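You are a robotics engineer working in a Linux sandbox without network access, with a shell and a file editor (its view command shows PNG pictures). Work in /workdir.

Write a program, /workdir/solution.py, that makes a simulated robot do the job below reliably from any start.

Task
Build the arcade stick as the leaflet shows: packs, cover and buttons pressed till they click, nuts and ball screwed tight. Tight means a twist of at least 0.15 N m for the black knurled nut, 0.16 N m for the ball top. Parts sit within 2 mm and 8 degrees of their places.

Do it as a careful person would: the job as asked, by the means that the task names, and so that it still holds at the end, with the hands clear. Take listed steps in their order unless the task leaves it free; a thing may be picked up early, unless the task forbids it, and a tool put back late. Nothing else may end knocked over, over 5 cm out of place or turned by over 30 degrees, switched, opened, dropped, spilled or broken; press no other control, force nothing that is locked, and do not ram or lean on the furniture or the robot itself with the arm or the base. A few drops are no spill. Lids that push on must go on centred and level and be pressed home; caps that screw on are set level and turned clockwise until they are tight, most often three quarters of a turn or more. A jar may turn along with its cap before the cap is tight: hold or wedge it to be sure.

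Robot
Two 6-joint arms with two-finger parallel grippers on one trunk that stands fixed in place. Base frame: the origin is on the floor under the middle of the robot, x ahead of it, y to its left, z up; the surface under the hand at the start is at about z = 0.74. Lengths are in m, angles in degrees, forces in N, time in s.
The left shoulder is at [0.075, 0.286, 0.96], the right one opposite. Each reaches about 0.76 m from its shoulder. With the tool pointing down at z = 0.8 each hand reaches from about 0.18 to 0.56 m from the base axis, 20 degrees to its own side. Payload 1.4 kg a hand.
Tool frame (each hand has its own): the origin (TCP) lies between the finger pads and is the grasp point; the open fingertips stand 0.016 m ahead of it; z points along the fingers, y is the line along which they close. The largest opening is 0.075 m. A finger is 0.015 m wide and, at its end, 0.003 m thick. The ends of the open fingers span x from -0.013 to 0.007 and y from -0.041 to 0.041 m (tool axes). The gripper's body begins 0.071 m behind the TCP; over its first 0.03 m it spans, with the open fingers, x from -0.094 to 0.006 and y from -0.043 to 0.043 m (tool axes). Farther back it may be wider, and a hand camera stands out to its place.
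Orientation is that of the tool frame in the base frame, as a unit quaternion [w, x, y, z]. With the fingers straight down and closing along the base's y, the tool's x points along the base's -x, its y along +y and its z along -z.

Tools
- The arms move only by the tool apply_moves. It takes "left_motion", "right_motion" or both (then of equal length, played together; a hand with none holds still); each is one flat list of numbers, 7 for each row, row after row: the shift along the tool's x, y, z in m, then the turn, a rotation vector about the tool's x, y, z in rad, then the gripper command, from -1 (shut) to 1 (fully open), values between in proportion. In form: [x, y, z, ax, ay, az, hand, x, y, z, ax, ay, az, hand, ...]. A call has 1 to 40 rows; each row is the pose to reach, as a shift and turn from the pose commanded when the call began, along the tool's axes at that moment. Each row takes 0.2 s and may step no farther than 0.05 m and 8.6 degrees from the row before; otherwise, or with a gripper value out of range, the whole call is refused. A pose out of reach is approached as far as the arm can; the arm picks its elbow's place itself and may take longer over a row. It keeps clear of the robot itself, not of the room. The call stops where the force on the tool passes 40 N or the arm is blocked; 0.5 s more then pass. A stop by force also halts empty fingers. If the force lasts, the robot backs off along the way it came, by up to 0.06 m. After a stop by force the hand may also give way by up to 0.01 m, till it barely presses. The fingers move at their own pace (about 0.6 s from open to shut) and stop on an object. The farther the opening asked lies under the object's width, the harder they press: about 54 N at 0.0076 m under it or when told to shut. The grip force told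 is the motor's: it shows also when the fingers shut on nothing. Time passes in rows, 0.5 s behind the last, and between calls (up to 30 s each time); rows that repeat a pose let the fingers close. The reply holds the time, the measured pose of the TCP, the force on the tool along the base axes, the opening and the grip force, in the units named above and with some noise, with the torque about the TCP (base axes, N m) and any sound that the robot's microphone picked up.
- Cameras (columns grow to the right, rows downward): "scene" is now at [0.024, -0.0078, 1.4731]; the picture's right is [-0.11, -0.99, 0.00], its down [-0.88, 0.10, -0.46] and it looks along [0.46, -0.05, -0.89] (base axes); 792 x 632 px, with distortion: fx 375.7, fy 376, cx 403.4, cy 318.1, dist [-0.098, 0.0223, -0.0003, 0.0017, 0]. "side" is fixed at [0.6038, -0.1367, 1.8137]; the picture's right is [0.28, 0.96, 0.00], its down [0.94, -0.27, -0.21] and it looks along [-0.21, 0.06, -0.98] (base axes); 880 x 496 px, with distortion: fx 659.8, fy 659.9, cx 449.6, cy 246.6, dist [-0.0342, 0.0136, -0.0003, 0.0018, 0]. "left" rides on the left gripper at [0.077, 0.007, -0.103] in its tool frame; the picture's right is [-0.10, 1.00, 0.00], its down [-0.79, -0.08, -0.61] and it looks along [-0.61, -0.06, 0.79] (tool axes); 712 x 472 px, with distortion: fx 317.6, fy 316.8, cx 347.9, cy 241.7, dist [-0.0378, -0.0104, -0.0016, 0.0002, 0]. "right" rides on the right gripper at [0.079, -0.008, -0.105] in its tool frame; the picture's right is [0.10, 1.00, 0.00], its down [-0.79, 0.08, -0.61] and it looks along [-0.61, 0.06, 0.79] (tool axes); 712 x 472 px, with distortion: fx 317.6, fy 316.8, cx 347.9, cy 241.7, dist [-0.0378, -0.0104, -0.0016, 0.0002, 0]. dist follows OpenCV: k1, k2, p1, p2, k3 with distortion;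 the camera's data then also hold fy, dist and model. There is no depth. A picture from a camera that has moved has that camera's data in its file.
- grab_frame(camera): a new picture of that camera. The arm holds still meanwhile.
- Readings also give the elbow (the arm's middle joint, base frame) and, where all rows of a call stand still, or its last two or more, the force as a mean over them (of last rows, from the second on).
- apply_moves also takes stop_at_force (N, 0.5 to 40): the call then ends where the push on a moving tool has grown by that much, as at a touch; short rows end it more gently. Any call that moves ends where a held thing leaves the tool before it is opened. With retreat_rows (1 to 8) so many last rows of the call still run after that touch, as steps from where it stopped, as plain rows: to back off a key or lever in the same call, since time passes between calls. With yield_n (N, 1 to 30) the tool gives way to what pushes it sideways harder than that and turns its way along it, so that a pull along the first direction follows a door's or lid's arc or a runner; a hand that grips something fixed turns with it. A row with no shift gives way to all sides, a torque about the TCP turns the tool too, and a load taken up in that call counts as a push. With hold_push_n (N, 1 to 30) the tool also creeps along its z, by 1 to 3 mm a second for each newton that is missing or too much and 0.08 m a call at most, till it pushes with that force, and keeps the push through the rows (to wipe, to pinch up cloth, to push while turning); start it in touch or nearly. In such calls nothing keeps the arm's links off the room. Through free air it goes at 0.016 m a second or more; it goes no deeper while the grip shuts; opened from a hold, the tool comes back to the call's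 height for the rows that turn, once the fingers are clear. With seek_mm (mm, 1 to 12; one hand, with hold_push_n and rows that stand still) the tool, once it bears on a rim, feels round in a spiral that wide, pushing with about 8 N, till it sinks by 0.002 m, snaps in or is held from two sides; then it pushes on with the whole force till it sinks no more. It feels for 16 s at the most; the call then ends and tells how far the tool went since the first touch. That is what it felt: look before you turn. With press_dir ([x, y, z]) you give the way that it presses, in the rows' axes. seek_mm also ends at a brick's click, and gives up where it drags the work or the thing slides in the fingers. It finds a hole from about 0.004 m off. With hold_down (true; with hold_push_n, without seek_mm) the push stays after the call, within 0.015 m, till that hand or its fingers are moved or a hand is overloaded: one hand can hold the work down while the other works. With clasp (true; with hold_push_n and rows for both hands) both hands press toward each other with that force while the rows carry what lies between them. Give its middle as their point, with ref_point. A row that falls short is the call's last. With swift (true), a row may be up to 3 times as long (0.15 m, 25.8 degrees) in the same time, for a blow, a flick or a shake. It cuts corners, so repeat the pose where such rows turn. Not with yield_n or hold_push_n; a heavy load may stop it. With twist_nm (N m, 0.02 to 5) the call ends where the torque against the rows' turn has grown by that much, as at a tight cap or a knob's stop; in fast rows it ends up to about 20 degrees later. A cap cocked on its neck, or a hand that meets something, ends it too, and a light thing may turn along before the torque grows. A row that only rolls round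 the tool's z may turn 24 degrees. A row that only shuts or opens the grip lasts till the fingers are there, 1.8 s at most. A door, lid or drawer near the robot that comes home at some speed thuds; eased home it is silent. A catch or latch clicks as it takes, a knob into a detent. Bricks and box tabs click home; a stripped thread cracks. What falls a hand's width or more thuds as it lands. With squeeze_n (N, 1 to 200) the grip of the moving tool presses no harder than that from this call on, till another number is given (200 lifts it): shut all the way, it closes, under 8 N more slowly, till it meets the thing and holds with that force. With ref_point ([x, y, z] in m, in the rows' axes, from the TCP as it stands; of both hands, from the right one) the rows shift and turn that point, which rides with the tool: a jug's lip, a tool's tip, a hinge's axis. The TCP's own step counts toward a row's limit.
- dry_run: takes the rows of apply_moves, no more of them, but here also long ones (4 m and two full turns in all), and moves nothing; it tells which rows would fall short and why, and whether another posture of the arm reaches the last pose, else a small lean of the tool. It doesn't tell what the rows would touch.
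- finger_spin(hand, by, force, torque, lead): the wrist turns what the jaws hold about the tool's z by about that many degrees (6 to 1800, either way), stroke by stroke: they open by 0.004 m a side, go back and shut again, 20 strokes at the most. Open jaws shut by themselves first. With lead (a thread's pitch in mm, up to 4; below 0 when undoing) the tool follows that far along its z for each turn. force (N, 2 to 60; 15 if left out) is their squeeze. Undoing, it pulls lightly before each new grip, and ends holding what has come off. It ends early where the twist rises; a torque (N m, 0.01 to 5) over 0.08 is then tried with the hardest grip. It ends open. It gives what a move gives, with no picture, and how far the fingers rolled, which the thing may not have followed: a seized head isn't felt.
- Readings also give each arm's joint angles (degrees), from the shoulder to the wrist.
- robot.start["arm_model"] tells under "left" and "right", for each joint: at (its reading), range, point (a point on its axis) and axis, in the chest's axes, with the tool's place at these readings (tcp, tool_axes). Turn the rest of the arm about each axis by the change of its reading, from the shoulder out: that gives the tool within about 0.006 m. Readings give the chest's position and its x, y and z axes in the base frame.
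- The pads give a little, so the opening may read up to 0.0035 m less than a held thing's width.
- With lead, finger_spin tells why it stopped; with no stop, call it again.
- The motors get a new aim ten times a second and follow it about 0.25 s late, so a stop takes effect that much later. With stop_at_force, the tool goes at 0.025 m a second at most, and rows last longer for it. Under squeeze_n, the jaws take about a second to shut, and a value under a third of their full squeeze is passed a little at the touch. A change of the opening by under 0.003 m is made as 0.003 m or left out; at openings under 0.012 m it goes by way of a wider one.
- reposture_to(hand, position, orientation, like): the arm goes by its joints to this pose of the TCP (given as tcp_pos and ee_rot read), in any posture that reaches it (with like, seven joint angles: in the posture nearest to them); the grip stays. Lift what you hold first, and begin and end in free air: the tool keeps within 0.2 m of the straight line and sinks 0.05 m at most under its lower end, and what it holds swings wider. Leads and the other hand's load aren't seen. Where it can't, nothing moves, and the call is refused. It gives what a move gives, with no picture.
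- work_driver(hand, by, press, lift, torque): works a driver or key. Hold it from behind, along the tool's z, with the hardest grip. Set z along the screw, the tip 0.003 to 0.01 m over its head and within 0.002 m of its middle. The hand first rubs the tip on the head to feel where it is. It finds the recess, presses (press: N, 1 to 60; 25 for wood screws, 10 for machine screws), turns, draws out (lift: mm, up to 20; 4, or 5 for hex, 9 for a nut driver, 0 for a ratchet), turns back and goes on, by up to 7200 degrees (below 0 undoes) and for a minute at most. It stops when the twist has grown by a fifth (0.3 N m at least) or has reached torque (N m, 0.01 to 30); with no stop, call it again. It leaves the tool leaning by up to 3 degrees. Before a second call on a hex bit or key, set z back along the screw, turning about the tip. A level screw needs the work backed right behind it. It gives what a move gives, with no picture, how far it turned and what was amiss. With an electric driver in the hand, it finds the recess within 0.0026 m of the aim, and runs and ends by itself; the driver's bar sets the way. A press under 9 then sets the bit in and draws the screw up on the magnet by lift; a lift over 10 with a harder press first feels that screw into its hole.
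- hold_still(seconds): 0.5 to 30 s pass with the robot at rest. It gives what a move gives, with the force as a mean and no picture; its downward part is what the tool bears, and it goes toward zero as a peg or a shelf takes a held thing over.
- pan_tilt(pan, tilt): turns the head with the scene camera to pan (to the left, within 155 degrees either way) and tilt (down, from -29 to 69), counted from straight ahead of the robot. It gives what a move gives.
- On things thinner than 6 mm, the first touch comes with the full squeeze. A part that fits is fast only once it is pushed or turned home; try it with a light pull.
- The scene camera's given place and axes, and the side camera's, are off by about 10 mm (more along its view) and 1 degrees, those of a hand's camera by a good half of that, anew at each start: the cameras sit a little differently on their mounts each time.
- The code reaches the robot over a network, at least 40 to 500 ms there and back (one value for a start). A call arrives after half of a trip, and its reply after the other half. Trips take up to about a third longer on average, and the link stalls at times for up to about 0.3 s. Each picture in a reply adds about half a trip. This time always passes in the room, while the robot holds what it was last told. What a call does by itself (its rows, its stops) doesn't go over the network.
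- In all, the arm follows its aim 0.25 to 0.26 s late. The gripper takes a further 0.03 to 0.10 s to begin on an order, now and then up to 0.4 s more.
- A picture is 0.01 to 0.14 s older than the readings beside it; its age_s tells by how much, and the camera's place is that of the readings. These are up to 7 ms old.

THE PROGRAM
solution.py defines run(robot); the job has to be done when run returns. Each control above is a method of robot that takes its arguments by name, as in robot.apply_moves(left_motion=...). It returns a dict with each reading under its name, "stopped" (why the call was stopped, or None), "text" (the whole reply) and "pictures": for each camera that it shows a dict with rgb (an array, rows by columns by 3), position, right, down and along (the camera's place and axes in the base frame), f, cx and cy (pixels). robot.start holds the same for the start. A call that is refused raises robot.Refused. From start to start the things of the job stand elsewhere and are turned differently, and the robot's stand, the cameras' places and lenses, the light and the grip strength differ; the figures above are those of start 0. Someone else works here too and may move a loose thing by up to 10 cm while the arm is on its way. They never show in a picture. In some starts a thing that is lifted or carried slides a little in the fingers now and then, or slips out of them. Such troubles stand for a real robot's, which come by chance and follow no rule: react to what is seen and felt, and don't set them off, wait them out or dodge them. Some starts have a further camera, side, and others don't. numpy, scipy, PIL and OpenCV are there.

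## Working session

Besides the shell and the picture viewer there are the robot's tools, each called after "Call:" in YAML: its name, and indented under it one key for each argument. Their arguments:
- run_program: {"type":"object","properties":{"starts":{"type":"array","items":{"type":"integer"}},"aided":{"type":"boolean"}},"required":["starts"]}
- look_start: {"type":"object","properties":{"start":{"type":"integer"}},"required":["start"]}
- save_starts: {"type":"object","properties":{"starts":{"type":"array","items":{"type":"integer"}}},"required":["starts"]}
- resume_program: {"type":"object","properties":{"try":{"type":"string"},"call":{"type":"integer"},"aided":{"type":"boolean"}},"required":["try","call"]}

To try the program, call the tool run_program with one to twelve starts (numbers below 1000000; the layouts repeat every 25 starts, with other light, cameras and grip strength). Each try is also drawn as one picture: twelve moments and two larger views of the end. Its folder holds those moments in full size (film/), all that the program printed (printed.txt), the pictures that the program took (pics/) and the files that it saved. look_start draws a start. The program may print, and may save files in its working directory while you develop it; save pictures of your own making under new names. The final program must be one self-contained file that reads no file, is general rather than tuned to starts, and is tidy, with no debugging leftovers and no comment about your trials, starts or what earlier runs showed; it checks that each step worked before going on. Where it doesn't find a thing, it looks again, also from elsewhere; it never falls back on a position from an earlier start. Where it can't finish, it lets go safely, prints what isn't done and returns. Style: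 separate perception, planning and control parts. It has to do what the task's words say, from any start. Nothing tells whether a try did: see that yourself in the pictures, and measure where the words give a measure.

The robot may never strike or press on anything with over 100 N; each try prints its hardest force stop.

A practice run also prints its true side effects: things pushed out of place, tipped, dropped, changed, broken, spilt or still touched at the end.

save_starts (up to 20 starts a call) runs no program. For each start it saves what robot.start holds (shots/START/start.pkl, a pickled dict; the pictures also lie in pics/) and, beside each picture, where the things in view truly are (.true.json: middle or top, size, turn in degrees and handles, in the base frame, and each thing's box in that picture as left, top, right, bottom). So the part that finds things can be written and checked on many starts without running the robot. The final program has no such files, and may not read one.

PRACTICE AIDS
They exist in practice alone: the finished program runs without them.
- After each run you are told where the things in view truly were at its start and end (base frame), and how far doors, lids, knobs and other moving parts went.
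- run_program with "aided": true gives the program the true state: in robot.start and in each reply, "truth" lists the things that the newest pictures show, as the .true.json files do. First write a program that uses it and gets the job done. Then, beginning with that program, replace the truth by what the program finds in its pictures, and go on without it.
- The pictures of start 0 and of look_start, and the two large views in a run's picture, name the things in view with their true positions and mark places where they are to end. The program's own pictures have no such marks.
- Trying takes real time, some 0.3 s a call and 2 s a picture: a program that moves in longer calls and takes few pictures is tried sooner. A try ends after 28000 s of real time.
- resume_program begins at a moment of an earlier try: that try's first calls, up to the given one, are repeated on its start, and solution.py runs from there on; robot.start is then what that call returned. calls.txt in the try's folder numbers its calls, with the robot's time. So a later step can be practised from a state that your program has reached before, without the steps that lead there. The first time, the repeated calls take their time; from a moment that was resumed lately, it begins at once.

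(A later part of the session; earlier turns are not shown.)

```bash
cd /workdir; cat src/j_control.py
```

```text
# ======================================================================================================================
# Control
# ======================================================================================================================

STIFFNESS = np.array([80, 80, 80, 10, 10, 10]) * DEG
FRICTION = np.array([0.27, 0.9, 0.58, 0.66, 0.58, 0.38])
SAG = np.array([0.0, 0.15, 0.08, 0.06, 0.0, 0.02])
BACKLASH = 0.14
ROW_SHIFT, ROW_TURN, SWIFT_TURN, ROWS_PER_CALL = 0.048, 8.4, 20.0, 40
SHAKE = np.array([1, -1, 1, 1, 1, 1]) * FRICTION
FULL_SQUEEZE, MOST_PUSH = 200, 31
FREE_AIR = 0.93


def shaken(postures, first, last):
    """Aims that swing round the postures by some times the joints' friction, so that the joints don't stick."""
    swings = np.linspace(first, last, len(postures)) * (-1) ** np.arange(len(postures))
    return postures - SAG + swings[:, None] * SHAKE


def settling(posture):
    """Aims that bring the joints to rest right on a posture."""
    return [*shaken(np.tile(posture, (10, 1)), 1.9, 0.7), posture - SAG]


class Mishap(Exception):
    """Something did not go as planned, and the step has to be taken up again."""


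class Arm:
    """Drives one arm by its joints. They are soft and they stick, so where they are differs from their aim."""

    def __init__(self, robot, hand):
        self.robot, self.hand, self.clicks = robot, hand, 0
        self.read(robot.start)
        self.aim, self.aim_known, self.opening_aim, self.travel = self.joints, False, FULL_OPENING, np.zeros(6)

    def read(self, reply):
        """Takes the joint angles, and makes them finer by the tool's pose, which is told with more digits."""
        rough = np.delete(reply[f"{self.hand}_joint angles"], 2)
        rotation = Rotation.from_quat(np.roll(reply[f"{self.hand}_ee_rot"], -1)).as_matrix()
        miss = offset_of(pose(rotation, reply[f"{self.hand}_tcp_pos"]), chain(self.hand, rough)[0])
        weights = np.repeat([1 / 3e-5, 1 / 6e-4], 3)
        slopes = np.vstack([jacobian(self.hand, rough) * DEG * weights[:, None], np.eye(6) / 0.03])
        self.joints = rough + np.linalg.lstsq(slopes, np.r_[miss * weights, np.zeros(6)], rcond=None)[0]
        self.opening, self.reply = reply[f"{self.hand}_gripper_width"], reply
        self.clicks += any(line.startswith("heard") and ("snap" in line or "click" in line)
                           for line in reply.get("text", "").splitlines())

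    def rows(self, aims, openings, most_turn):
        """The aims with their openings, in steps that are short enough for a row."""
        rows = [np.r_[self.aim, self.opening_aim]]
        for aim, opening in zip(aims, openings):
            for count in itertools.count(1):
                steps = np.linspace(rows[-1][:6], aim, count + 1)
                tools = chain(self.hand, steps)[0]
                shifts, turns = gap(tools[:-1], tools[1:])
                if shifts.max() < ROW_SHIFT and turns.max() < most_turn:
                    break
            rows += [np.r_[step, np.clip(opening, 0, FULL_OPENING)] for step in steps[1:]]
        return np.array(rows[1:])

    def play(self, aims, opening=None, **options):
        """Goes through the aims with one opening, or with one for each; tells whether it got to the end."""
        if not np.isfinite(aims).all():
            raise Mishap(f"a pose is out of the {self.hand} arm's reach")
        openings = np.broadcast_to(self.opening_aim if opening is None else opening, len(aims))
        rows = self.rows(aims, openings, SWIFT_TURN if options.get("swift") else ROW_TURN)
        for chunk in np.split(rows, range(ROWS_PER_CALL, len(rows), ROWS_PER_CALL)):
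            steps = untwist(inverse(chain(self.hand, self.aim)[0]) @ chain(self.hand, chunk[:, :6])[0])
            motion, joints = np.c_[steps, 2 * chunk[:, 6] / FULL_OPENING - 1].ravel().tolist(), self.joints
            self.read(self.robot.apply_moves(**{f"{self.hand}_motion": motion}, **options))
            note("play", hand=self.hand, aims=chunk, joints=self.joints, options=options, text=self.reply["text"], stopped=self.reply["stopped"])  # dev
            self.aim, self.opening_aim = chunk[-1, :6], chunk[-1, 6]
            if self.reply["stopped"] or "out of reach" in self.reply["text"]:
                self.aim, self.aim_known = self.joints, False
                return False
            for aim in chunk[:, :6]:
                joints, before = np.clip(joints, aim - FRICTION, aim + FRICTION), joints
                self.travel = np.clip(self.travel + (joints - before) / BACKLASH, -1, 1)
        return True

    def follow(self, aims, opening=None, **options):
        if not self.play(aims, opening, **options):
            raise Mishap(f"the {self.hand} arm was stopped: {self.reply['stopped'] or 'out of reach'}")

    def find_aim(self):
        """Aims at where the arm is. Rows build on the last aim, so that small errors add up; this command does not."""
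        posture = np.clip(self.joints, JOINT_LIMITS[:, 0] + 1, JOINT_LIMITS[:, 1] - 1)
        tool = chain(self.hand, posture)[0]
        quaternion = np.roll(Rotation.from_matrix(tool[:3, :3]).as_quat(), 1)
        try:
            self.read(self.robot.reposture_to(hand=self.hand, position=place_of(tool).tolist(),
                                              orientation=quaternion.tolist(), like=np.insert(posture, 2, 0).tolist()))
        except self.robot.Refused as refusal:
            say("REFUSED", refusal)  # dev
            return
        note("find_aim", hand=self.hand, aims=posture[None], joints=self.joints, text=self.reply["text"], stopped=self.reply["stopped"])  # dev
        self.aim, self.aim_known = posture, True

    def lead(self, postures):
        """The aims that pull the joints through the postures against their friction."""
        steps = np.diff(np.vstack([self.joints, postures]), axis=0)
        heading, aims = np.zeros(6), []
        for posture, step in zip(postures, steps):
            heading = np.clip(heading + step / 0.3, -1, 1)
            aims.append(posture - SAG + FRICTION * heading)
        return np.array(aims)

    def bearing(self, posture, force):
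        """The aim at which the tool, held up at `posture`, pushes down with a force."""
        return posture - force * jacobian(self.hand, posture)[2] / STIFFNESS


class Hand:
    """An arm with its camera and its calibration: it moves the fingers to where they truly are to be."""

    def __init__(self, robot, name, world):
        self.robot, self.name, self.world = robot, name, world
        self.arm = Arm(robot, name)
        picture, tool = Picture(robot.start["pictures"][name]), chain(name, self.arm.joints)[0]
        self.calibration = Calibration(name, inverse(tool) @ picture.told)
        self.calibration.add_fingers(picture, fit_fingers(picture, tool, self.arm.opening))
        self.planner = Planner(world, self.calibration)
        self.correction = np.eye(4)
        self.part, self.in_hand, self.surety, self.width = None, np.eye(4), 0.0, 0.0

    @property
    def tool(self):
        return self.correction @ self.calibration.tool(self.arm.joints, self.arm.travel)

    @property
    def load(self):
        """The pose of the held part."""
        return self.tool @ self.in_hand

    def joints_at(self, tools):
        return self.calibration.joints(inverse(self.correction) @ tools) - self.calibration.terms[12:18] * self.arm.travel

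    def spheres(self, opening=0.0):
        spheres = hand_spheres(max(self.arm.opening, opening))
        if self.part is None:
            return spheres
        load = part_spheres(self.part.kind)
        return np.vstack([spheres, np.c_[carry(self.in_hand, load[:, :3]), load[:, 3]]])

    def hulls(self):
        return [carry(self.tool, hull) for hull in hand_hulls(self.arm.opening)]

    def look(self, case_in_doubt=False):
        """A picture with its camera's true pose. What it shows of the case also improves the calibration, unless the
        case turns out to have been pushed."""
        arm, calibration, world = self.arm, self.calibration, self.world
        picture = Picture(self.robot.grab_frame(camera=self.name)["pictures"][self.name])
        self.correction = np.eye(4)
        picture.camera = self.tool @ calibration.mount()
        picture.free = picture.without(self.hulls(), 3)
        if self.part is not None:
            self.part.frame = self.load
        free = picture.without(world.hulls(unchecked=False), 4)
        fit = fit_case(picture, free, world.case) if len(calibration.sightings) > 2 else None
        if fit is None and len(calibration.sightings) < 6:
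            fit = fit_case(picture, free, search_case(picture, free, world.case, 0.06, range(-6, 7, 3), (-0.015, 0, 0.015)))
        elif case_in_doubt:
            fit = fit_case(picture, picture.free, search_case(picture, picture.free, world.case, 0.06, range(-20, 21, 2)))
            pushed = fit and pushed_case(fit, world.case)
            if pushed is not None:
                world.move_case(pushed)
        predicted = picture.camera  # dev
        if fit is not None:
            camera, covariance = camera_from_case(picture, fit, world.case)
            calibration.add_camera(arm.joints, arm.travel, camera, covariance)
            expected = self.tool @ calibration.mount()
            picture.camera = nudged(expected, POSE_NOISE @ np.linalg.solve(POSE_NOISE + covariance, offset_of(camera, expected)))
            self.correction = picture.camera @ inverse(expected)
        picture.tool = self.tool
        note("look", picture=picture, hand=self.name, joints=arm.joints, travel=arm.travel, predicted=predicted, opening=arm.opening, seen=fit and (camera, covariance, fit.support, fit.count))  # dev
        return picture

    # Moves ------------------------------------------------------------------------------------------------------------

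    def go_by_joints(self, goal, opening=None):
        """A free move, over whatever lies between; it pauses at the corners so as not to cut them."""
        if not np.isfinite(goal).all():
            raise Mishap(f"a pose is out of the {self.name} arm's reach")
        if not self.arm.aim_known:
            self.arm.find_aim()
        self.correction = np.eye(4)
        self.world.raised_hands.pop(self.name, None)
        corners = self.planner.path(self.arm.joints, goal, self.spheres(opening or 0), self.part)
        self.arm.follow(np.repeat(corners, 2, 0), opening, swift=self.part is None)

    def go(self, tool, opening=None):
        self.go_by_joints(self.calibration.joints(tool), opening)

    def approach(self, tool, height, opening=None):
        """A free move to that high over a pose, ready for fine work."""
        self.go_by_joints(self.planner.raised(self.calibration.joints(tool), height), opening)
        self.arm.find_aim()

    def is_parked(self):
        return abs(self.arm.joints - PARKED).max() < 5

    def park(self):
        if not self.is_parked():
            self.go_by_joints(PARKED)

    def glide(self, *goals, opening=None, step=7 * MM, settle=False):
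        """A slow move in straight lines."""
        tools = [self.tool]
        for goal in goals:
            distance, angle = gap(tools[-1], goal)
            count = int(max(distance / step, angle / 5)) + 1
            tools += list(between(tools[-1], goal, np.arange(1, count + 1) / count))
        postures = self.joints_at(np.array(tools[1:]))
        aims = self.arm.lead(postures)
        self.arm.follow([*aims[:-1], *settling(postures[-1])] if settle else aims, opening)

    def come_down(self, tool, height, opening):
        """Comes down to a pose from that high over it, and makes sure that the fingers have got there."""
        for goals in ([moved(tool, height * Z), tool], [tool], [tool]):
            self.glide(*goals, opening=opening, settle=True)
            miss = offset_of(self.tool, tool)[:3]
            say("at grasp", offset_of(self.tool, tool) / PU)  # dev
            if abs(miss[2]) < 1.5 * MM and norm(miss[:2]) < 2.5 * MM or norm(miss) > 8 * MM:
                break
            self.arm.find_aim()
        if norm(miss) > 4 * MM:
            raise Mishap(f"something is in the way of the {self.name} hand")

    def rising(self, height):
        lifts = np.linspace(0, height, int(height / 0.012) + 2)[1:]
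        return self.arm.lead(np.array([self.planner.raised(self.arm.joints, lift) for lift in lifts]))

    def rise(self, height=HOVER):
        self.arm.follow(self.rising(height))

    def grip(self, opening, **options):
        self.arm.play([self.arm.aim], opening, **options)

    # Handling a part --------------------------------------------------------------------------------------------------

    def pick(self, part, grasp):
        """Comes down from over a part, shuts on it, and lifts it."""
        self.come_down(grasp.tool, 0.8 * HOVER, grasp.opening)
        in_hand = inverse(grasp.tool) @ about(place_of(part.frame), turn(Z, grasp.skew)) @ part.frame
        in_hand = moved(in_hand, (carry(inverse(self.tool), place_of(part.frame)) - place_of(in_hand)) * [1, 0, 1])
        self.grip(0, squeeze_n=FULL_SQUEEZE)
        say("gripped", self.arm.opening, self.arm.reply[self.name + "_grasp_force"], grasp.width)  # dev
        self.in_hand, self.surety, self.width, part.views = in_hand, 0.0, grasp.width, []
        if not self.has_width():
            self.grip(grasp.opening)
            raise Mishap(f"the fingers missed the {part.kind.name}")
        self.part, part.state = part, "held"
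        self.rise()

    def has_width(self):
        return -4.5 * MM < self.arm.opening - self.width < 2.5 * MM

    def check_hold(self):
        """Looks at how the part sits between the fingers; tells whether that is much as it was thought to."""
        if not self.has_width():
            raise Mishap(f"the {self.part.kind.name} has left the fingers")
        before = self.in_hand
        self.in_hand, self.surety = fit_held(self.look(), self.part.kind, before, self.surety)
        distance, angle = gap(before, self.in_hand)
        return distance < 3 * MM and angle < 5

    def let_go(self, state, frame):
        part, self.part = self.part, None
        part.state, part.frame = state, frame
        self.grip(self.width + 2 * RELEASE_GAP)

    def lower(self, frame, top, bottom):
        """Shakes the held part down from one height over `frame` to another, so that it finds its way in."""
        postures = self.joints_at(moved(frame, np.outer(np.linspace(top, bottom, 16), Z)) @ inverse(self.in_hand))
        self.arm.follow([postures[0], *shaken(np.vstack([postures[:1]] * 4 + [postures]), 1.6, 1.6),
                         postures[-1] + 0.5 * FRICTION * np.sign(postures[-1] - postures[0])])

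    def push(self, least, clicks):
        """Pushes down harder and harder till the arm has heard more than so many clicks, and eases off."""
        arm, touch = self.arm, self.arm.joints
        start = self.tool  # dev
        for force in [*np.arange(least, MOST_PUSH - 2, 5), MOST_PUSH]:
            if arm.clicks > clicks or not arm.play(np.linspace(arm.aim, arm.bearing(touch, force), 4)[1:]):
                break
            say("push", force, offset_of(self.tool, start) / PU, arm.reply[self.name + "_wrist_force"])  # dev
        arm.play(np.linspace(arm.aim, (touch + arm.joints) / 2, 5)[1:])

    def is_held_down(self):
        """Tries with a light pull whether the held part is fast."""
        start, height = self.arm.joints, self.tool[2, 3]
        self.arm.play(self.rising(10 * MM))
        fast = self.tool[2, 3] - height < 5.5 * MM
        say("pull", (self.tool[2, 3] - height) / MM, self.arm.reply[self.name + "_wrist_force"])  # dev
        if fast:
            self.arm.play(np.linspace(self.arm.aim, start, 3)[1:])
        return fast

    def wind(self, tools):
        """Turns the held part through the poses under a light push."""
        self.arm.play([self.arm.bearing(aim, 3) for aim in self.arm.lead(self.joints_at(tools))])

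    def stroke(self, tools, thread):
        """Goes back through the poses with the fingers open, shuts them, and turns.

        Gives the angle that the fingers turned, and whether the part withstood the twist.
        """
        arm, self.width = self.arm, thread.width * MM
        arm.find_aim()
        postures = self.joints_at(tools[np.linspace(0, len(tools) - 1, len(tools) // 4 + 2).round().astype(int)])
        back = postures[norm(postures - arm.joints).argmin()::-1]
        going, turning = np.split(arm.lead(np.vstack([back, postures[[0, 0]], postures])), [len(back) + 3])
        arm.follow([arm.aim, *going], [self.width + 2 * STROKE_GAP] * len(going) + [0], swift=True, squeeze_n=thread.squeeze)
        if not self.has_width():
            raise Mishap("the fingers missed what they were to turn")
        start = offset_of(self.tool, tools[0])[:3] / MM  # dev
        through = arm.play(turning, swift=True, twist_nm=thread.twist)
        angle = STROKE_STEP * gap(tools, self.tool)[1].argmin()
        say("stroke", angle, through, "lag", arm.aim - arm.joints, arm.reply[self.name + "_ft_torque"], arm.reply[self.name + "_wrist_force"], arm.opening, start, offset_of(self.tool, tools[-1])[:3] / MM)  # dev
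        return angle, not through

    def recover(self):
        """Gets clear after a mishap. A part that is no longer between the fingers will have to be looked for."""
        if self.part is not None:
            self.grip(0, squeeze_n=FULL_SQUEEZE)
            if not self.has_width():
                self.part.frame = self.load
                self.world.lose(self.part)
                self.part = None
        if self.part is None:
            self.grip(self.arm.opening + 2 * RELEASE_GAP)
        self.arm.play(self.rising(np.clip(FREE_AIR - self.tool[2, 3], 0, 0.045)))
```

```bash
cd /workdir; cat src/k_scout.py src/l_job.py
```

```text
# ======================================================================================================================
# The job: finding the case and the parts
# ======================================================================================================================

HEAD_POSES = [(0, 58), (15, 52), (-15, 52), (0, 66)]
CLOSE_VIEW, WIDE_VIEW = 0.17, 0.26


class Crew:
    """The two hands. One works while the other keeps out of its way."""

    def __init__(self, robot, world):
        self.hands = {name: Hand(robot, name, world) for name in SIDES}
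        self.planners = {name: hand.planner for name, hand in self.hands.items()}

    def use(self, name):
        for other in self.hands.values():
            if other.name != name:
                other.park()
        return self.hands.get(name)

    def park(self):
        self.use(None)

    def recover(self):
        for hand in self.hands.values():
            if not hand.is_parked():
                hand.recover()

    def other(self, hand):
        return next(other for other in self.hands.values() if other is not hand)

    def holder(self):
        return next((hand for hand in self.hands.values() if hand.part is not None), None)

    def best(self, propose, what):
        """The hand that has the better proposal, and its pose."""
        choice = min((propose(hand) for hand in self.hands.values()), key=cost_of)
        if not np.isfinite(choice.cost):
            raise Mishap(f"no hand can {what}")
        return self.use(choice.hand), choice.tool


class Scout:
    """Keeps the world up to date: it takes pictures where they are needed."""

    def __init__(self, robot, world, crew):
        self.robot, self.world, self.crew = robot, world, crew
        self.head_poses = itertools.cycle(HEAD_POSES)

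    def scene_picture(self):
        """A picture of the whole bench, with its camera placed by the case. The first one tells where the case is."""
        self.crew.park()
        for pan, tilt in itertools.islice(self.head_poses, len(HEAD_POSES)):
            self.robot.pan_tilt(pan=pan, tilt=tilt)
            picture = Picture(self.robot.grab_frame(camera="scene")["pictures"]["scene"])
            guess = search_case(picture, picture.free, shift(0.475, 0, CASE_TOP), 0.25, range(-6, 7, 3))
            fit = fit_pose(CASE_FACE, [(picture, picture.free)], guess, belief(15, 1), reaches=(3, 2, 2))
            say("case", place_of(fit.frame) / MM, "support %.2f" % fit.support)  # dev
            if self.world.case is None and fit.support > 0.4:
                self.world.set_bench(standing(fit.frame))
                note("case", case=self.world.case)  # dev
            if self.world.case is not None and gap(fit.frame, self.world.case)[0] < 0.05:
                picture.camera = self.world.case @ inverse(fit.frame) @ picture.camera
                self.world.leaflet = find_leaflet(picture, self.world.bench)
                note("scene", picture=picture)  # dev
                return picture
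        raise Mishap("the case was not found")

    def find_parts_afresh(self):
        picture = self.scene_picture()
        self.world.forget_loose_parts()
        find_parts(self.world, picture, self.world.lacking(self.world.parts), 0.15)

    def survey(self):
        """Finds the case and the parts roughly, and calibrates each arm on the case."""
        self.find_parts_afresh()
        for name in SIDES:
            hand = self.crew.use(name)
            for posture in hand.planner.practice_views(hand.arm.joints, 6):
                hand.go_by_joints(posture)
                hand.look()
            if len(hand.calibration.sightings) < 4:
                raise Mishap(f"the {name} hand's camera did not find the case")

    def face(self, target, distance=CLOSE_VIEW, slant=28, avoid=(), but=None):
        """Brings the camera of the handier hand to bear on a point."""
        hand, tool = self.crew.best(lambda hand: hand.planner.viewpoint(target, hand.arm.joints, distance, slant, Z, avoid, but),
                                    "look there")
        hand.go(tool, FULL_OPENING)
        return hand

    def check_case(self):
        self.face(place_of(self.world.case), WIDE_VIEW, 15).look(case_in_doubt=True)

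    def examine(self, picture, part):
        """Brings a loose part and its neighbours up to date from a close view; tells whether the part is there."""
        overview = Overview(self.world, picture)
        there = identify(overview, part)
        for other in self.world.loose_parts():
            if other is not part and not other.views and other in self.world.parts and shows_well(picture, other, part):
                if not identify(overview, other) and other.support < 0.4:
                    self.world.parts.remove(other)
        return there

    def inspect(self, part):
        """Looks at a loose part from close by, and again from elsewhere unless it plainly stands there."""
        part.views, eyes, misses = [], [], 0
        while misses < 2 and len(part.views) < 2:
            picture = self.face(place_of(part.frame), avoid=eyes, but=part).look()
            eyes.append(picture.eye)
            if not self.examine(picture, part):
                misses += 1
            elif self.world.stands_plainly(part):
                break
        if not part.views:
            self.world.blanks.append((part.kind, place_of(part.frame)))
            self.world.lose(part)

    def confirmed(self, kind, seat):
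        """Inspects the loose parts that may be of this kind, till one is."""
        while True:
            candidates = [part for part in self.world.loose_parts()
                          if part.kind is kind or not part.views and part.kind in self.world.lookalikes(kind)]
            if not candidates:
                return None
            part = min(candidates, key=lambda part: (part.kind is not kind, part.setbacks, gap(part.frame, seat)[0]))
            self.inspect(part)
            if part.views and part.kind is kind:
                return part

    def search_pictures(self, kind):
        """Pictures of where such a part was last, of the whole bench, and of each stretch of it from close by."""
        last_places = [self.world.last_places.pop(kind)] if kind in self.world.last_places else []
        yield from self.wide_views(last_places)
        yield self.scene_picture(), 0.15
        yield from self.wide_views(self.world.stretches())

    def wide_views(self, places):
        for place in places:
            try:
                yield self.face(np.r_[place[:2], self.world.floor(place)], WIDE_VIEW, 10).look(), 0.3
            except Mishap:
                self.crew.recover()

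    def locate(self, kind, seat):
        """A loose part of this kind that has just been seen from close by."""
        part, pictures = self.confirmed(kind, seat), self.search_pictures(kind)
        while part is None:
            picture, least_score = next(pictures, (None, None))
            if picture is None:
                self.world.forget_loose_parts()
                raise Mishap(f"no {kind.name} was found")
            find_parts(self.world, picture, self.world.lacking(self.world.parts), least_score)
            part = self.confirmed(kind, seat)
        return part

    def show(self, hand):
        """Shows the held ball to the other hand's camera to find its bore; tells whether it was found."""
        viewer, part = self.crew.other(hand), hand.part
        for _ in range(3):
            showing = hand.planner.showing_pose(hand.in_hand, hand.arm.joints, hand.spheres())
            if showing.tool is None:
                break
            hand.go(showing.tool)
            part.frame, self.world.raised_hands[hand.name] = hand.load, hand.tool
            view = viewer.planner.viewpoint(place_of(part.frame), viewer.arm.joints, 0.2, 20, -axis_of(part.frame))
            if view.tool is None:
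                break
            viewer.go(view.tool, FULL_OPENING)
            picture = viewer.look()
            in_front = [hull for hull in hand.hulls()
                        if norm(hull.mean(0) - picture.eye) < norm(place_of(part.frame) - picture.eye) - 8 * MM]
            found = find_bore(part, picture, picture.without(in_front, 4), 10 * MM)
            hand.in_hand = pose((inverse(hand.tool) @ part.frame)[:3, :3], place_of(hand.in_hand))
            viewer.park()
            if found:
                return True
        return False


# ======================================================================================================================
# The job: building
# ======================================================================================================================

ATTEMPTS = 10
NUDGES = np.array([(1, 0, 0), (-1, 0, 0), (0, 1, 0), (0, -1, 0)]) * 0.8 * MM
SEATED_WITHIN = 2.5 * MM
LEAST_SURETY = 0.25


class Builder:
    def __init__(self, robot):
        self.robot, self.world = robot, World()
        self.crew = Crew(robot, self.world)
        self.scout = Scout(robot, self.world, self.crew)
        self.mounted, self.tries, self.nudges = {}, Counter(), itertools.cycle(NUDGES)

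    def route(self, part, step):
        return Route(self.world, self.crew.planners, part, step)

    # Getting a part into the hand -------------------------------------------------------------------------------------

    def take(self, part, route):
        """Hovers over the part and looks at it afresh till the grasp stands; gives the hand that took it, and the grasp."""
        kind, grasp = part.kind, route.grasp()
        for _ in range(4):
            if grasp is None:
                break
            hand = self.crew.use(grasp.hand)
            say("take", kind.name, grasp.hand, "cost %.1f" % grasp.cost, "lean %.0f" % angle_between(axis_of(grasp.tool), -Z), "width", grasp.width, "skew", grasp.skew)  # dev
            hand.approach(grasp.tool, HOVER, grasp.opening)
            if not self.scout.examine(hand.look(), part) or part.kind is not kind:
                raise Mishap(f"the {kind.name} is no longer where it was")
            planned, grasp = grasp, route.grasp(favoured=grasp)
            if grasp is not None and planned.is_like(grasp.hand, grasp.tool):
                hand.pick(part, grasp)
                return hand, grasp
        part.setbacks += 1
        raise Mishap(f"no hand can take the {kind.name}")

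    def set_down(self, hand, route):
        choice = route.to_station(hand.name, inverse(hand.in_hand), hand.width)
        if not np.isfinite(choice.cost):
            choice = route.to_mat(hand.name, hand.spheres(hand.width + 2 * RELEASE_GAP))
        if not np.isfinite(choice.cost):
            raise Mishap(f"there is no room to set the {hand.part.kind.name} down")
        say("set down", place_of(choice.tool) / MM, "cost %.1f" % choice.cost, "lean %.0f" % angle_between(axis_of(choice.tool), -Z), "tilt %.0f" % angle_between(axis_of(choice.tool @ hand.in_hand), Z))  # dev
        hand.approach(choice.tool, 0.025)
        hand.glide(moved(choice.tool, -3 * MM * Z), step=4 * MM)
        hand.let_go("loose", hand.load)
        hand.rise()

    def empty_hands(self):
        hand = self.crew.holder()
        if hand is not None:
            self.crew.use(hand.name)
            self.set_down(hand, self.route(hand.part, next(step for step in LEAFLET_STEPS if step.kind is hand.part.kind)))

    def fetch(self, step):
        """Gets a part for the step into a hand that can put it on its seat, if need be by way of the mat."""
        for _ in range(5):
            part = self.scout.locate(step.kind, self.world.case @ step.seat)
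            route = self.route(part, step)
            hand, grasp = self.take(part, route)
            hand.check_hold()
            if not grasp.skew and (self.scout.show(hand) if step.kind is BALL else hand.surety > LEAST_SURETY):
                held = hand.name, inverse(hand.in_hand), hand.width
                cost = route.to_seat(*held).cost
                if cost < REGRASP_COST or cost < route.to_station(*held).cost:
                    return hand, route
            self.set_down(hand, route)
        raise Mishap(f"the {step.kind.name} could not be turned the right way")

    # Putting it on its seat -------------------------------------------------------------------------------------------

    def hover(self, hand, route, step):
        """Brings the part over its seat and sees how it sits in the fingers; gives the pose that it is to come down to."""
        for _ in range(3):
            choice = route.to_seat(hand.name, inverse(hand.in_hand), hand.width)
            if not np.isfinite(choice.cost):
                break
            frame = moved(choice.tool @ hand.in_hand, -step.let_go * Z)
            say("hover", "cost %.1f" % choice.cost, "lean %.0f" % angle_between(axis_of(choice.tool), -Z))  # dev
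            hand.approach(choice.tool, step.entry - step.let_go + 0.016)
            if hand.check_hold():
                return frame
        raise Mishap(f"the {step.kind.name} has slid in the fingers")

    def insert(self, hand, step, frame):
        """Lowers the held part into its seat; tells whether it went in."""
        fastening, heights, clicks = step.fastening, step.stages(), hand.arm.clicks
        for top, bottom in zip(heights, heights[1:]):
            hand.lower(frame, top, bottom)
            height = offset_of(hand.load, frame)[2]
            say("lowered", "to %.1f" % (bottom / MM), offset_of(hand.load, frame) / PU, hand.arm.reply[hand.name + "_wrist_force"])  # dev
            if height > bottom + 3.5 * MM:
                break
        if height > step.caught or not hand.has_width():
            return False
        if isinstance(fastening, Thread):
            hand.wind(hand.planner.first_stroke(hand.part, moved(frame, step.let_go * Z), hand.in_hand, hand.width + 2 * RELEASE_GAP))
            return hand.is_held_down()
        if isinstance(fastening, Snap) and fastening.while_held:
            hand.push(fastening.force, clicks)
            return hand.arm.clicks > clicks
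        return True

    def mount(self, step):
        hand, route = self.fetch(step)
        part, clicks = hand.part, hand.arm.clicks
        for nudge in (np.zeros(3), np.zeros(3), next(self.nudges)):
            frame = self.hover(hand, route, step)
            if self.insert(hand, step, moved(frame, nudge)):
                self.mounted[step], part.turned = part, 0.0
                hand.let_go("mounted", self.world.case @ step.seat)
                part.is_fast = isinstance(step.fastening, Snap) and hand.arm.clicks > clicks
                hand.rise(HOVER + step.entry / 2)
                return
            hand.rise(step.entry + 0.016 - offset_of(hand.load, frame)[2])
        raise Mishap(f"the {step.kind.name} did not go in")

    def unmount(self, step):
        part = self.mounted.pop(step)
        part.state, part.is_fast = "loose", False

    # Making it fast ---------------------------------------------------------------------------------------------------

    def press(self, part, step):
        """Presses on the part with the shut fingertips till it clicks."""
        hand, tool = self.crew.best(lambda hand: hand.planner.pressing_pose(part, hand.arm.joints), f"press the {part.kind.name}")
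        clicks = hand.arm.clicks
        say("press", hand.name, "lean %.0f" % angle_between(axis_of(tool), -Z))  # dev
        hand.approach(tool, step.let_go + 12 * MM, 0)
        hand.glide(moved(tool, (step.let_go + 7 * MM) * Z), settle=True)
        hand.glide(moved(tool, (step.let_go - 9 * MM) * Z), step=4 * MM)
        hand.push(step.fastening.force, clicks)
        part.is_fast = hand.arm.clicks > clicks
        hand.rise()

    def screw(self, part, thread):
        """Turns the part down its thread, stroke by stroke, till it has withstood the twist again and again."""
        hand, tools = self.crew.best(lambda hand: hand.planner.best_stroke(part, thread), f"turn the {part.kind.name}")
        opening, stops = thread.width * MM + 2 * STROKE_GAP, 0
        say("screw", hand.name, "sweep", STROKE_STEP * (len(tools) - 1), "lean %.0f" % angle_between(axis_of(tools[0]), -Z))  # dev
        hand.approach(tools[0], 0.045, opening)
        hand.look()
        hand.come_down(tools[0], 0.025, opening)
        while not part.is_fast and part.turned < 2 * thread.length:
            angle, withstood = hand.stroke(tools, thread)
            part.turned, stops = part.turned + angle, stops + 1 if withstood else 0
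            part.is_fast = stops >= (2 if part.turned > 0.8 * thread.length else 5)
            watch(hand, part)  # dev
        hand.grip(opening)
        hand.rise(0.045)
        self.scout.check_case()

    def is_seated(self, part, within=SEATED_WITHIN):
        """Looks whether the part lies on its seat, and from elsewhere if that is not plain."""
        eyes = []
        for _ in range(3):
            picture = self.scout.face(place_of(part.frame), slant=45, avoid=eyes, but=part).look()
            eyes.append(picture.eye)
            if height_on_seat(picture, part) < within:
                return True
        return False

    # The steps --------------------------------------------------------------------------------------------------------

    def take_stock(self, step):
        """Finds out how things stand after a mishap."""
        self.empty_hands()
        self.scout.check_case()
        if step in self.mounted and not self.is_seated(self.mounted[step], step.caught):
            self.unmount(step)
        if self.tries[step] % 3 == 0:
            self.scout.find_parts_afresh()

    def carry_out(self, step):
        """Does one step of the leaflet, or what is left of it after a mishap."""
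        self.tries[step] += 1
        if self.tries[step] > 1:
            self.take_stock(step)
        if step not in self.mounted:
            self.mount(step)
        part = self.mounted[step]
        if isinstance(step.fastening, Thread):
            self.screw(part, step.fastening)
        for _ in range(2):
            if isinstance(step.fastening, Snap) and not part.is_fast:
                self.press(part, step)
        if not (part.is_fast if isinstance(step.fastening, Snap) else self.is_seated(part)):
            self.unmount(step)
            raise Mishap(f"the {part.kind.name} is not home on its seat")
        if step.fastening and not part.is_fast:
            print(f"not sure: the {part.kind.name} is down on its seat, but the fingers slip before it feels tight")

    def persist(self, action, *arguments):
        """Takes an action up again after each mishap; tells whether it got done."""
        for _ in range(ATTEMPTS):
            try:
                action(*arguments)
                return True
            except (Mishap, self.robot.Refused) as mishap:
                print(f"mishap: {mishap}")
                say("MISHAP", mishap)  # dev
                self.crew.recover()
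        return False

    def build(self):
        steps = list(LEAFLET_STEPS)
        if self.persist(self.scout.survey):
            while steps and self.persist(self.carry_out, steps[0]):
                steps.pop(0)
        self.persist(self.empty_hands)
        self.persist(self.crew.park)
        print("not done: " + ", ".join(step.kind.name for step in steps) if steps else "The arcade stick is built.")


def run(robot):
    Builder(robot).build()
```

```bash
cd /workdir; ls -la dev; cat dev/build.py dev/devhead.py dev/logonly.py dev/lib.py dev/ed.py; ls runs; du -sh runs; df -h /workdir | tail -1
```

```text
total 1144
drwxr-xr-x 2 agent agent   4096 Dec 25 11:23 .
drwxr-xr-x 9 agent agent   4096 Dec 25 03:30 ..
-rw-r--r-- 1 agent agent   1600 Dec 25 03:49 arm0.py
-rw-r--r-- 1 agent agent   4566 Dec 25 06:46 balls.pkl
-rw-r--r-- 1 agent agent   1756 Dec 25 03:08 base0.py
-rw-r--r-- 1 agent agent    830 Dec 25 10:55 brief.py
-rw-r--r-- 1 agent agent    495 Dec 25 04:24 build.py
-rw-r--r-- 1 agent agent 355334 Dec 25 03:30 cal.pkl
-rw-r--r-- 1 agent agent   1452 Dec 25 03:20 cam0.py
-rw-r--r-- 1 agent agent   6139 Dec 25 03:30 caseba.py
-rw-r--r-- 1 agent agent   2625 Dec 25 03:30 core0.py
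-rw-r--r-- 1 agent agent   2921 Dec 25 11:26 devhead.py
-rw-r--r-- 1 agent agent 407694 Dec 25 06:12 dry.pkl
-rw-r--r-- 1 agent agent    647 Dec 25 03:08 e1.py
-rw-r--r-- 1 agent agent   1803 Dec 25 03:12 e2.py
-rw-r--r-- 1 agent agent   2073 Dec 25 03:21 e3.py
-rw-r--r-- 1 agent agent   2691 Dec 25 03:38 e4.py
-rw-r--r-- 1 agent agent   2473 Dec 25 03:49 e5.py
-rw-r--r-- 1 agent agent   2383 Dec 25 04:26 e6.py
-rw-r--r-- 1 agent agent   8835 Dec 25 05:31 e7.py
-rw-r--r-- 1 agent agent   1049 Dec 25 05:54 e8.py
-rw-r--r-- 1 agent agent   1236 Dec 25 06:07 e9.py
-rw-r--r-- 1 agent agent    403 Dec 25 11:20 ed.py
-rw-r--r-- 1 agent agent    238 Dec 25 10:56 f.sh
-rw-r--r-- 1 agent agent   3552 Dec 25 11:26 fake.py
-rw-r--r-- 1 agent agent   5358 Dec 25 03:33 fingba.py
-rw-r--r-- 1 agent agent  19548 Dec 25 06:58 id0.pkl
-rw-r--r-- 1 agent agent  17345 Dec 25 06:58 id1.pkl
-rw-r--r-- 1 agent agent   1728 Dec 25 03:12 kin0.py
-rw-r--r-- 1 agent agent   3408 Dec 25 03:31 kinfit.py
-rw-r--r-- 1 agent agent   3935 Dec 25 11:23 lib.py
-rw-r--r-- 1 agent agent    203 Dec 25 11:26 logonly.py
-rw-r--r-- 1 agent agent    844 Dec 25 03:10 mont.py
-rw-r--r-- 1 agent agent    176 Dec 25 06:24 p2.sh
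-rw-r--r-- 1 agent agent    788 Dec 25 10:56 t_aim.py
-rw-r--r-- 1 agent agent    426 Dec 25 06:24 t_all.py
-rw-r--r-- 1 agent agent    282 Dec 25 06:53 t_ball.py
-rw-r--r-- 1 agent agent    946 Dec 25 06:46 t_ball0.py
-rw-r--r-- 1 agent agent   2339 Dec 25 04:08 t_cal.py
-rw-r--r-- 1 agent agent    681 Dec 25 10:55 t_case.py
-rw-r--r-- 1 agent agent   1322 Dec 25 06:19 t_col.py
-rw-r--r-- 1 agent agent   3790 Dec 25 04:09 t_dims.py
-rw-r--r-- 1 agent agent    820 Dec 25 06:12 t_dry.py
-rw-r--r-- 1 agent agent   1054 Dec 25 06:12 t_dry2.py
-rw-r--r-- 1 agent agent   1504 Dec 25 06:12 t_dry3.py
-rw-r--r-- 1 agent agent   1181 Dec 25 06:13 t_dry4.py
-rw-r--r-- 1 agent agent    712 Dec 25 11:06 t_find.py
-rw-r--r-- 1 agent agent    903 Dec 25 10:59 t_fits.py
-rw-r--r-- 1 agent agent   1489 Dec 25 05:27 t_fric.py
-rw-r--r-- 1 agent agent   1299 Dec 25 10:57 t_held.py
-rw-r--r-- 1 agent agent   1106 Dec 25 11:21 t_held2.py
-rw-r--r-- 1 agent agent    948 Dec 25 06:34 t_hyp.py
-rw-r--r-- 1 agent agent   1314 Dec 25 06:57 t_id.py
-rw-r--r-- 1 agent agent   1542 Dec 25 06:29 t_id2.py
-rw-r--r-- 1 agent agent    939 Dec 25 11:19 t_moved.py
-rw-r--r-- 1 agent agent    724 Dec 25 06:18 t_over.py
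-rw-r--r-- 1 agent agent   4114 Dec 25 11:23 t_plan.py
-rw-r--r-- 1 agent agent    595 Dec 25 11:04 t_plays.py
-rw-r--r-- 1 agent agent    831 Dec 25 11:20 t_push.py
-rw-r--r-- 1 agent agent    691 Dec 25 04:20 t_reach.py
-rw-r--r-- 1 agent agent    710 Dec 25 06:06 t_scenes.py
-rw-r--r-- 1 agent agent    697 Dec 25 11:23 t_seat.py
-rw-r--r-- 1 agent agent    672 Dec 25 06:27 t_show.py
-rw-r--r-- 1 agent agent   1253 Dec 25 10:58 t_slide.py
-rw-r--r-- 1 agent agent    734 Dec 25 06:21 t_spots.py
-rw-r--r-- 1 agent agent    760 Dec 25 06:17 t_targets.py
-rw-r--r-- 1 agent agent    554 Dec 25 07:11 t_v.py
-rw-r--r-- 1 agent agent   1659 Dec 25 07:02 t_why.py
-rw-r--r-- 1 agent agent   1011 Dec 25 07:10 t_why2.py
-rw-r--r-- 1 agent agent    702 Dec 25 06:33 t_zoom.py
-rw-r--r-- 1 agent agent  65949 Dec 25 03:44 truth.pkl
import glob,sys
# usage: build.py [final | extra files...]
src=''.join(open(f).read() for f in sorted(glob.glob('/workdir/src/[a-z]_*.py')))
if sys.argv[1:]==['final']:
    src=''.join(l for l in src.splitlines(True) if not l.rstrip().endswith('# dev'))
else:
    src+='\n'+open('/workdir/dev/devhead.py').read()+''.join('\n'+open(f).read() for f in sys.argv[1:])
open('/workdir/solution.py','w').write(src.rstrip()+'\n'); compile(src,'solution.py','exec'); print(len(src.splitlines()),'lines')
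import os,pickle,time,re,traceback,sys
np.set_printoptions(precision=2,suppress=True,linewidth=190)
NOW=[0]; LOG=[]; NCALL=[0]; TRUTH=[None]
def note(tag,**kw):
    if 'picture' in kw:
        p=kw.pop('picture'); kw.update(camera=p.camera,told=p.told,tool=getattr(p,'tool',None)); p.number=NCALL[0]
    LOG.append(dict(tag=tag,call=NCALL[0],cpu=time.process_time(),**kw))
    if tag=='say': 
        with open('say.txt','a') as f: f.write('%d %.0fs %s\n'%(NCALL[0],NOW[0],kw['text']))
def say(*a): note('say',text=' '.join(str(x) for x in a))
def dump(): pickle.dump(LOG,open('log.pkl','wb'))
CAP=1e9
class Capped(BaseException): pass
class Counted:
    def __init__(s,r): s.r=r; s.start=r.start; s.Refused=r.Refused
    def __getattr__(s,n):
        def f(**kw):
            if NOW[0]>CAP: raise Capped()
            NCALL[0]+=1; r=getattr(s.r,n)(**kw); NOW[0]=r.get('t',NOW[0])
            if 'truth' in r and n=='grab_frame': LOG.append(dict(tag='truth',call=NCALL[0],truth=r['truth'])); TRUTH[0]=r['truth']
            extra=[l for l in r.get('text','').split('\n') if not re.match(r'(t:|stops so far|left_|right_|chest|head |(left|right) joints allow)',l)]
            if n!='grab_frame' and (extra or r.get('stopped')): say('   >>',n,r.get('stopped'),' | '.join(e for e in extra if not r.get('stopped') or r['stopped'] not in e)[:400])
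            return r
        return f
PU=np.array([MM]*3+[DEG]*3)
START=int(re.search(r'start(\d+)',os.getcwd()).group(1)) if 'start' in os.getcwd() else 0
NAMES={'lever':LEVER,'sleeve':SLEEVE,'washer':WASHER,'battery':BATTERY,'encoder':ENCODER,'cover':COVER,'nut':NUT,'ball':BALL,**{c+' button':k for c,k in BUTTONS.items()}}
def kind_of(n): return ([k for s,k in NAMES.items() if s in n]+[None])[0]
def tell(part):
    if TRUTH[0]: say('  truth',[(t['centre'],t['yaw'],t['tilt']) for t in TRUTH[0] if kind_of(t['name']) is part.kind and norm(np.array(t['centre'])-place_of(part.frame))<.04])
def watch(hand,part):
    if TRUTH[0] and part.turned>1700: hand.robot.grab_frame(camera=hand.name); NOPIC.append(NCALL[0]); note('extra'); tell(part)
NOPIC=[]
_carry=Builder.carry_out
def carry_out(s,step):
    say('=====',LEAFLET_STEPS.index(step),step.kind.name,'cpu %.0f'%time.process_time()); dump(); _carry(s,step); say('  done',step.kind.name,'fast',s.mounted[step].is_fast)
Builder.carry_out=carry_out
_persist=Builder.persist
def persist(s,action,*a):
    try: ok=_persist(s,action,*a)
    except Exception: traceback.print_exc(); say('CRASH',traceback.format_exc()); s.crew.recover(); ok=False
    if not ok: say('GAVE UP',action.__name__)
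    return ok or bool(a)
Builder.persist=persist
def main(robot): Builder(robot).build()
def run(robot):
    robot=Counted(robot)
    try: main(robot)
    except Capped: say('CAPPED'); print('capped')
    except Exception: traceback.print_exc(); say('CRASH',traceback.format_exc())
    say('END cpu %.0f'%time.process_time()); dump()
_seated=Builder.is_seated
def is_seated(s,part,*a):
    ok=_seated(s,part,*a); say('SEATED' if ok else 'NOT SEATED',part.kind.name); tell(part); return ok
Builder.is_seated=is_seated
ATTEMPTS=5
CAP=1900
import glob,pickle,time,sys,json
for f in sorted(glob.glob('/workdir/src/[a-h]_*.py')): exec(compile(open(f).read(),f,'exec'))
NOTES=[]
def note(tag,**kw): NOTES.append(dict(tag=tag,**kw))
PU=np.array([MM]*3+[DEG]*3); LOUD=[0]
def say(*a):
    if LOUD[0]: print(*a)
np.set_printoptions(precision=2,suppress=True,linewidth=190)
def quaternion_pose(place,w): return pose(Rotation.from_quat(np.roll(w,-1)).as_matrix(),place)
def overlay(pic,items,centre=None,half=60,sc=4,free=None):
    c=pic.project(place_of(items[0][1]) if centre is None else centre); x0,y0=np.round(c).astype(int)-half
    im=(255*(pic.rgb/255.)**.7).astype(np.uint8)
    if free is not None: im=np.where(free[...,None]>0,im,im//2+np.uint8([0,0,60]))
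    im=cv2.warpAffine(im[...,::-1].copy(),np.array([[sc,0,-x0*sc],[0,sc,-y0*sc]],float),(int(2*half*sc),)*2,flags=cv2.INTER_CUBIC)
    for sh,fr in items:
        e,_,px,ac=pic.edge_lines(sh,fr)
        for u,k in zip(px,e['sort']): cv2.circle(im,tuple(np.round((u-[x0,y0])*sc).astype(int).tolist()),1,(255,0,255) if k==MARK else (255,255,0),-1)
    return im
def montage(ims,cols,out='v/a.png',labels=None):
    h=max(i.shape[0] for i in ims); w=max(i.shape[1] for i in ims); M=np.zeros(((len(ims)+cols-1)//cols*h,cols*w,3),np.uint8)
    for k,im in enumerate(ims):
        if labels: im=cv2.putText(im.copy(),str(labels[k]),(3,14),0,0.45,(0,255,255),1)
        M[k//cols*h:k//cols*h+im.shape[0],k%cols*w:k%cols*w+im.shape[1]]=im
    cv2.imwrite(out,M)
class Run:
    def __init__(s,d):
        s.d=d if '/' in d else glob.glob('/workdir/runs/'+d+'*')[0]; s.L=pickle.load(open(s.d+'/log.pkl','rb'))
        s.files=sorted((f for f in glob.glob(s.d+'/pics/*.png') if not f.split('/')[-1].startswith('000')),key=lambda f:int(f.split('/')[-1].split('_')[0]))
        s.looks=[l for l in s.L if l['tag'] in('look','extra')]; s.truths={l['call']:l['truth'] for l in s.L if l['tag']=='truth'}; hf=[f for f in s.files if 'scene' not in f and 'side' not in f]
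        for l,f in zip(s.looks,hf): l['file']=f
        s.looks=[l for l in s.looks if l['tag']=='look']; s.by={l['call']:l for l in s.looks}; s.scenes=[f for f in s.files if 'scene' in f]
    def raw(s,f):
        j=json.load(open(f[:-4]+'.json')); j['rgb']=cv2.imread(f)[...,::-1]; return Picture(j)
    def pic(s,call):
        l=s.by[min(s.by,key=lambda c:abs(c-call))]; p=s.raw(l['file']); p.camera=l['camera']; p.tool=l['tool']; p.call=p.number=l['call']; p.hand=l['hand']
        p.free=p.without([carry(p.tool,x) for x in hand_hulls(l['opening'])],3); return p
    def fit(s,call): return [l for l in s.L if l['tag']=='fit' and l['call']==call][-1]
KINDS={k.name:k for k in (BATTERY,ENCODER,COVER,LEVER,NUT,SLEEVE,WASHER,BALL,*BUTTONS.values())}
TR=pickle.load(open('/workdir/dev/truth.pkl','rb'))
NAMES={'lever':LEVER,'sleeve':SLEEVE,'washer':WASHER,'battery':BATTERY,'encoder':ENCODER,'cover':COVER,'nut':NUT,'ball':BALL,**{c+' button':k for c,k in BUTTONS.items()}}
def kind_of(n): return [k for s,k in NAMES.items() if s in n][0]
DATA=sorted(glob.glob('/workdir/runs/01[124]_start*'))
def dataset(d):
    r=Run(d); r.s=int(d.split('start')[-1])%25; r.W=W=World(); C=[l for l in r.L if l["tag"]=="case"][0]["case"]; W.set_bench(C); T=TR[r.s]
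    w=[t for t in T if 'washer' in t['name']][0]['centre']; M=W.case@inverse(shift(w[0]+.066,w[1]-.255,CASE_TOP))
    r.truth=[(kind_of(t['name']),carry(M,np.array(t['centre'])),t) for t in T]
    r.scene=p=r.raw(r.scenes[0]); g=search_case(p,p.free,W.case,.04,[0]); f=fit_pose(CASE_FACE,[(p,p.free)],g,belief(15,1),reaches=(3,2,2)); p.camera=W.case@inverse(f.frame)@p.camera; r.leaflet=find_leaflet(p,C); W.leaflet=r.leaflet
    return r
def to_mine(r):
    W=[l for l in r.L if l['tag']=='case'][0]['case']; s=int(r.d.split('start')[-1])%25; w=[t for t in TR[s] if 'washer' in t['name']][0]['centre']
    return W@inverse(shift(w[0]+.066,w[1]-.255,CASE_TOP))
MOVED={'350':283,'354':594,'355':214,'356':163}
def sub(f,a,b,n=1):
    s=open('/workdir/src/'+f).read(); assert s.count(a)>=1,(f,a); assert n==0 or s.count(a)==n,(f,a,s.count(a)); open('/workdir/src/'+f,'w').write(s.replace(a,b))
def swap(f,start,end,b):
    s=open('/workdir/src/'+f).read(); assert s.count(start)==1,(f,start,s.count(start)); i=s.index(start); j=s.index(end,i+1) if end else len(s); open('/workdir/src/'+f,'w').write(s[:i]+b+s[j:])
003_start0
004_start0
005_start0
005_start20
005_start4
005_start9
006_start0
007_start0
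008_start0
008_start3
009_start1
010_start101
010_start126
010_start151
010_start176
010_start201
010_start226
010_start251
010_start26
010_start276
010_start301
010_start51
010_start76
011_start325
011_start327
011_start328
011_start329
011_start330
011_start331
011_start332
011_start333
011_start334
011_start335
011_start336
011_start337
012_start338
012_start339
012_start340
012_start341
012_start342
012_start343
012_start344
012_start345
012_start346
012_start347
012_start348
012_start349
013_start1
013_start2
013_start3
013_start5
013_start6
014_start350
014_start351
014_start352
014_start353
014_start354
014_start355
014_start356
014_start357
014_start358
014_start359
014_start360
014_start361
3.3G	runs
/dev/vda        252G  4.9G   77G   7% /
```

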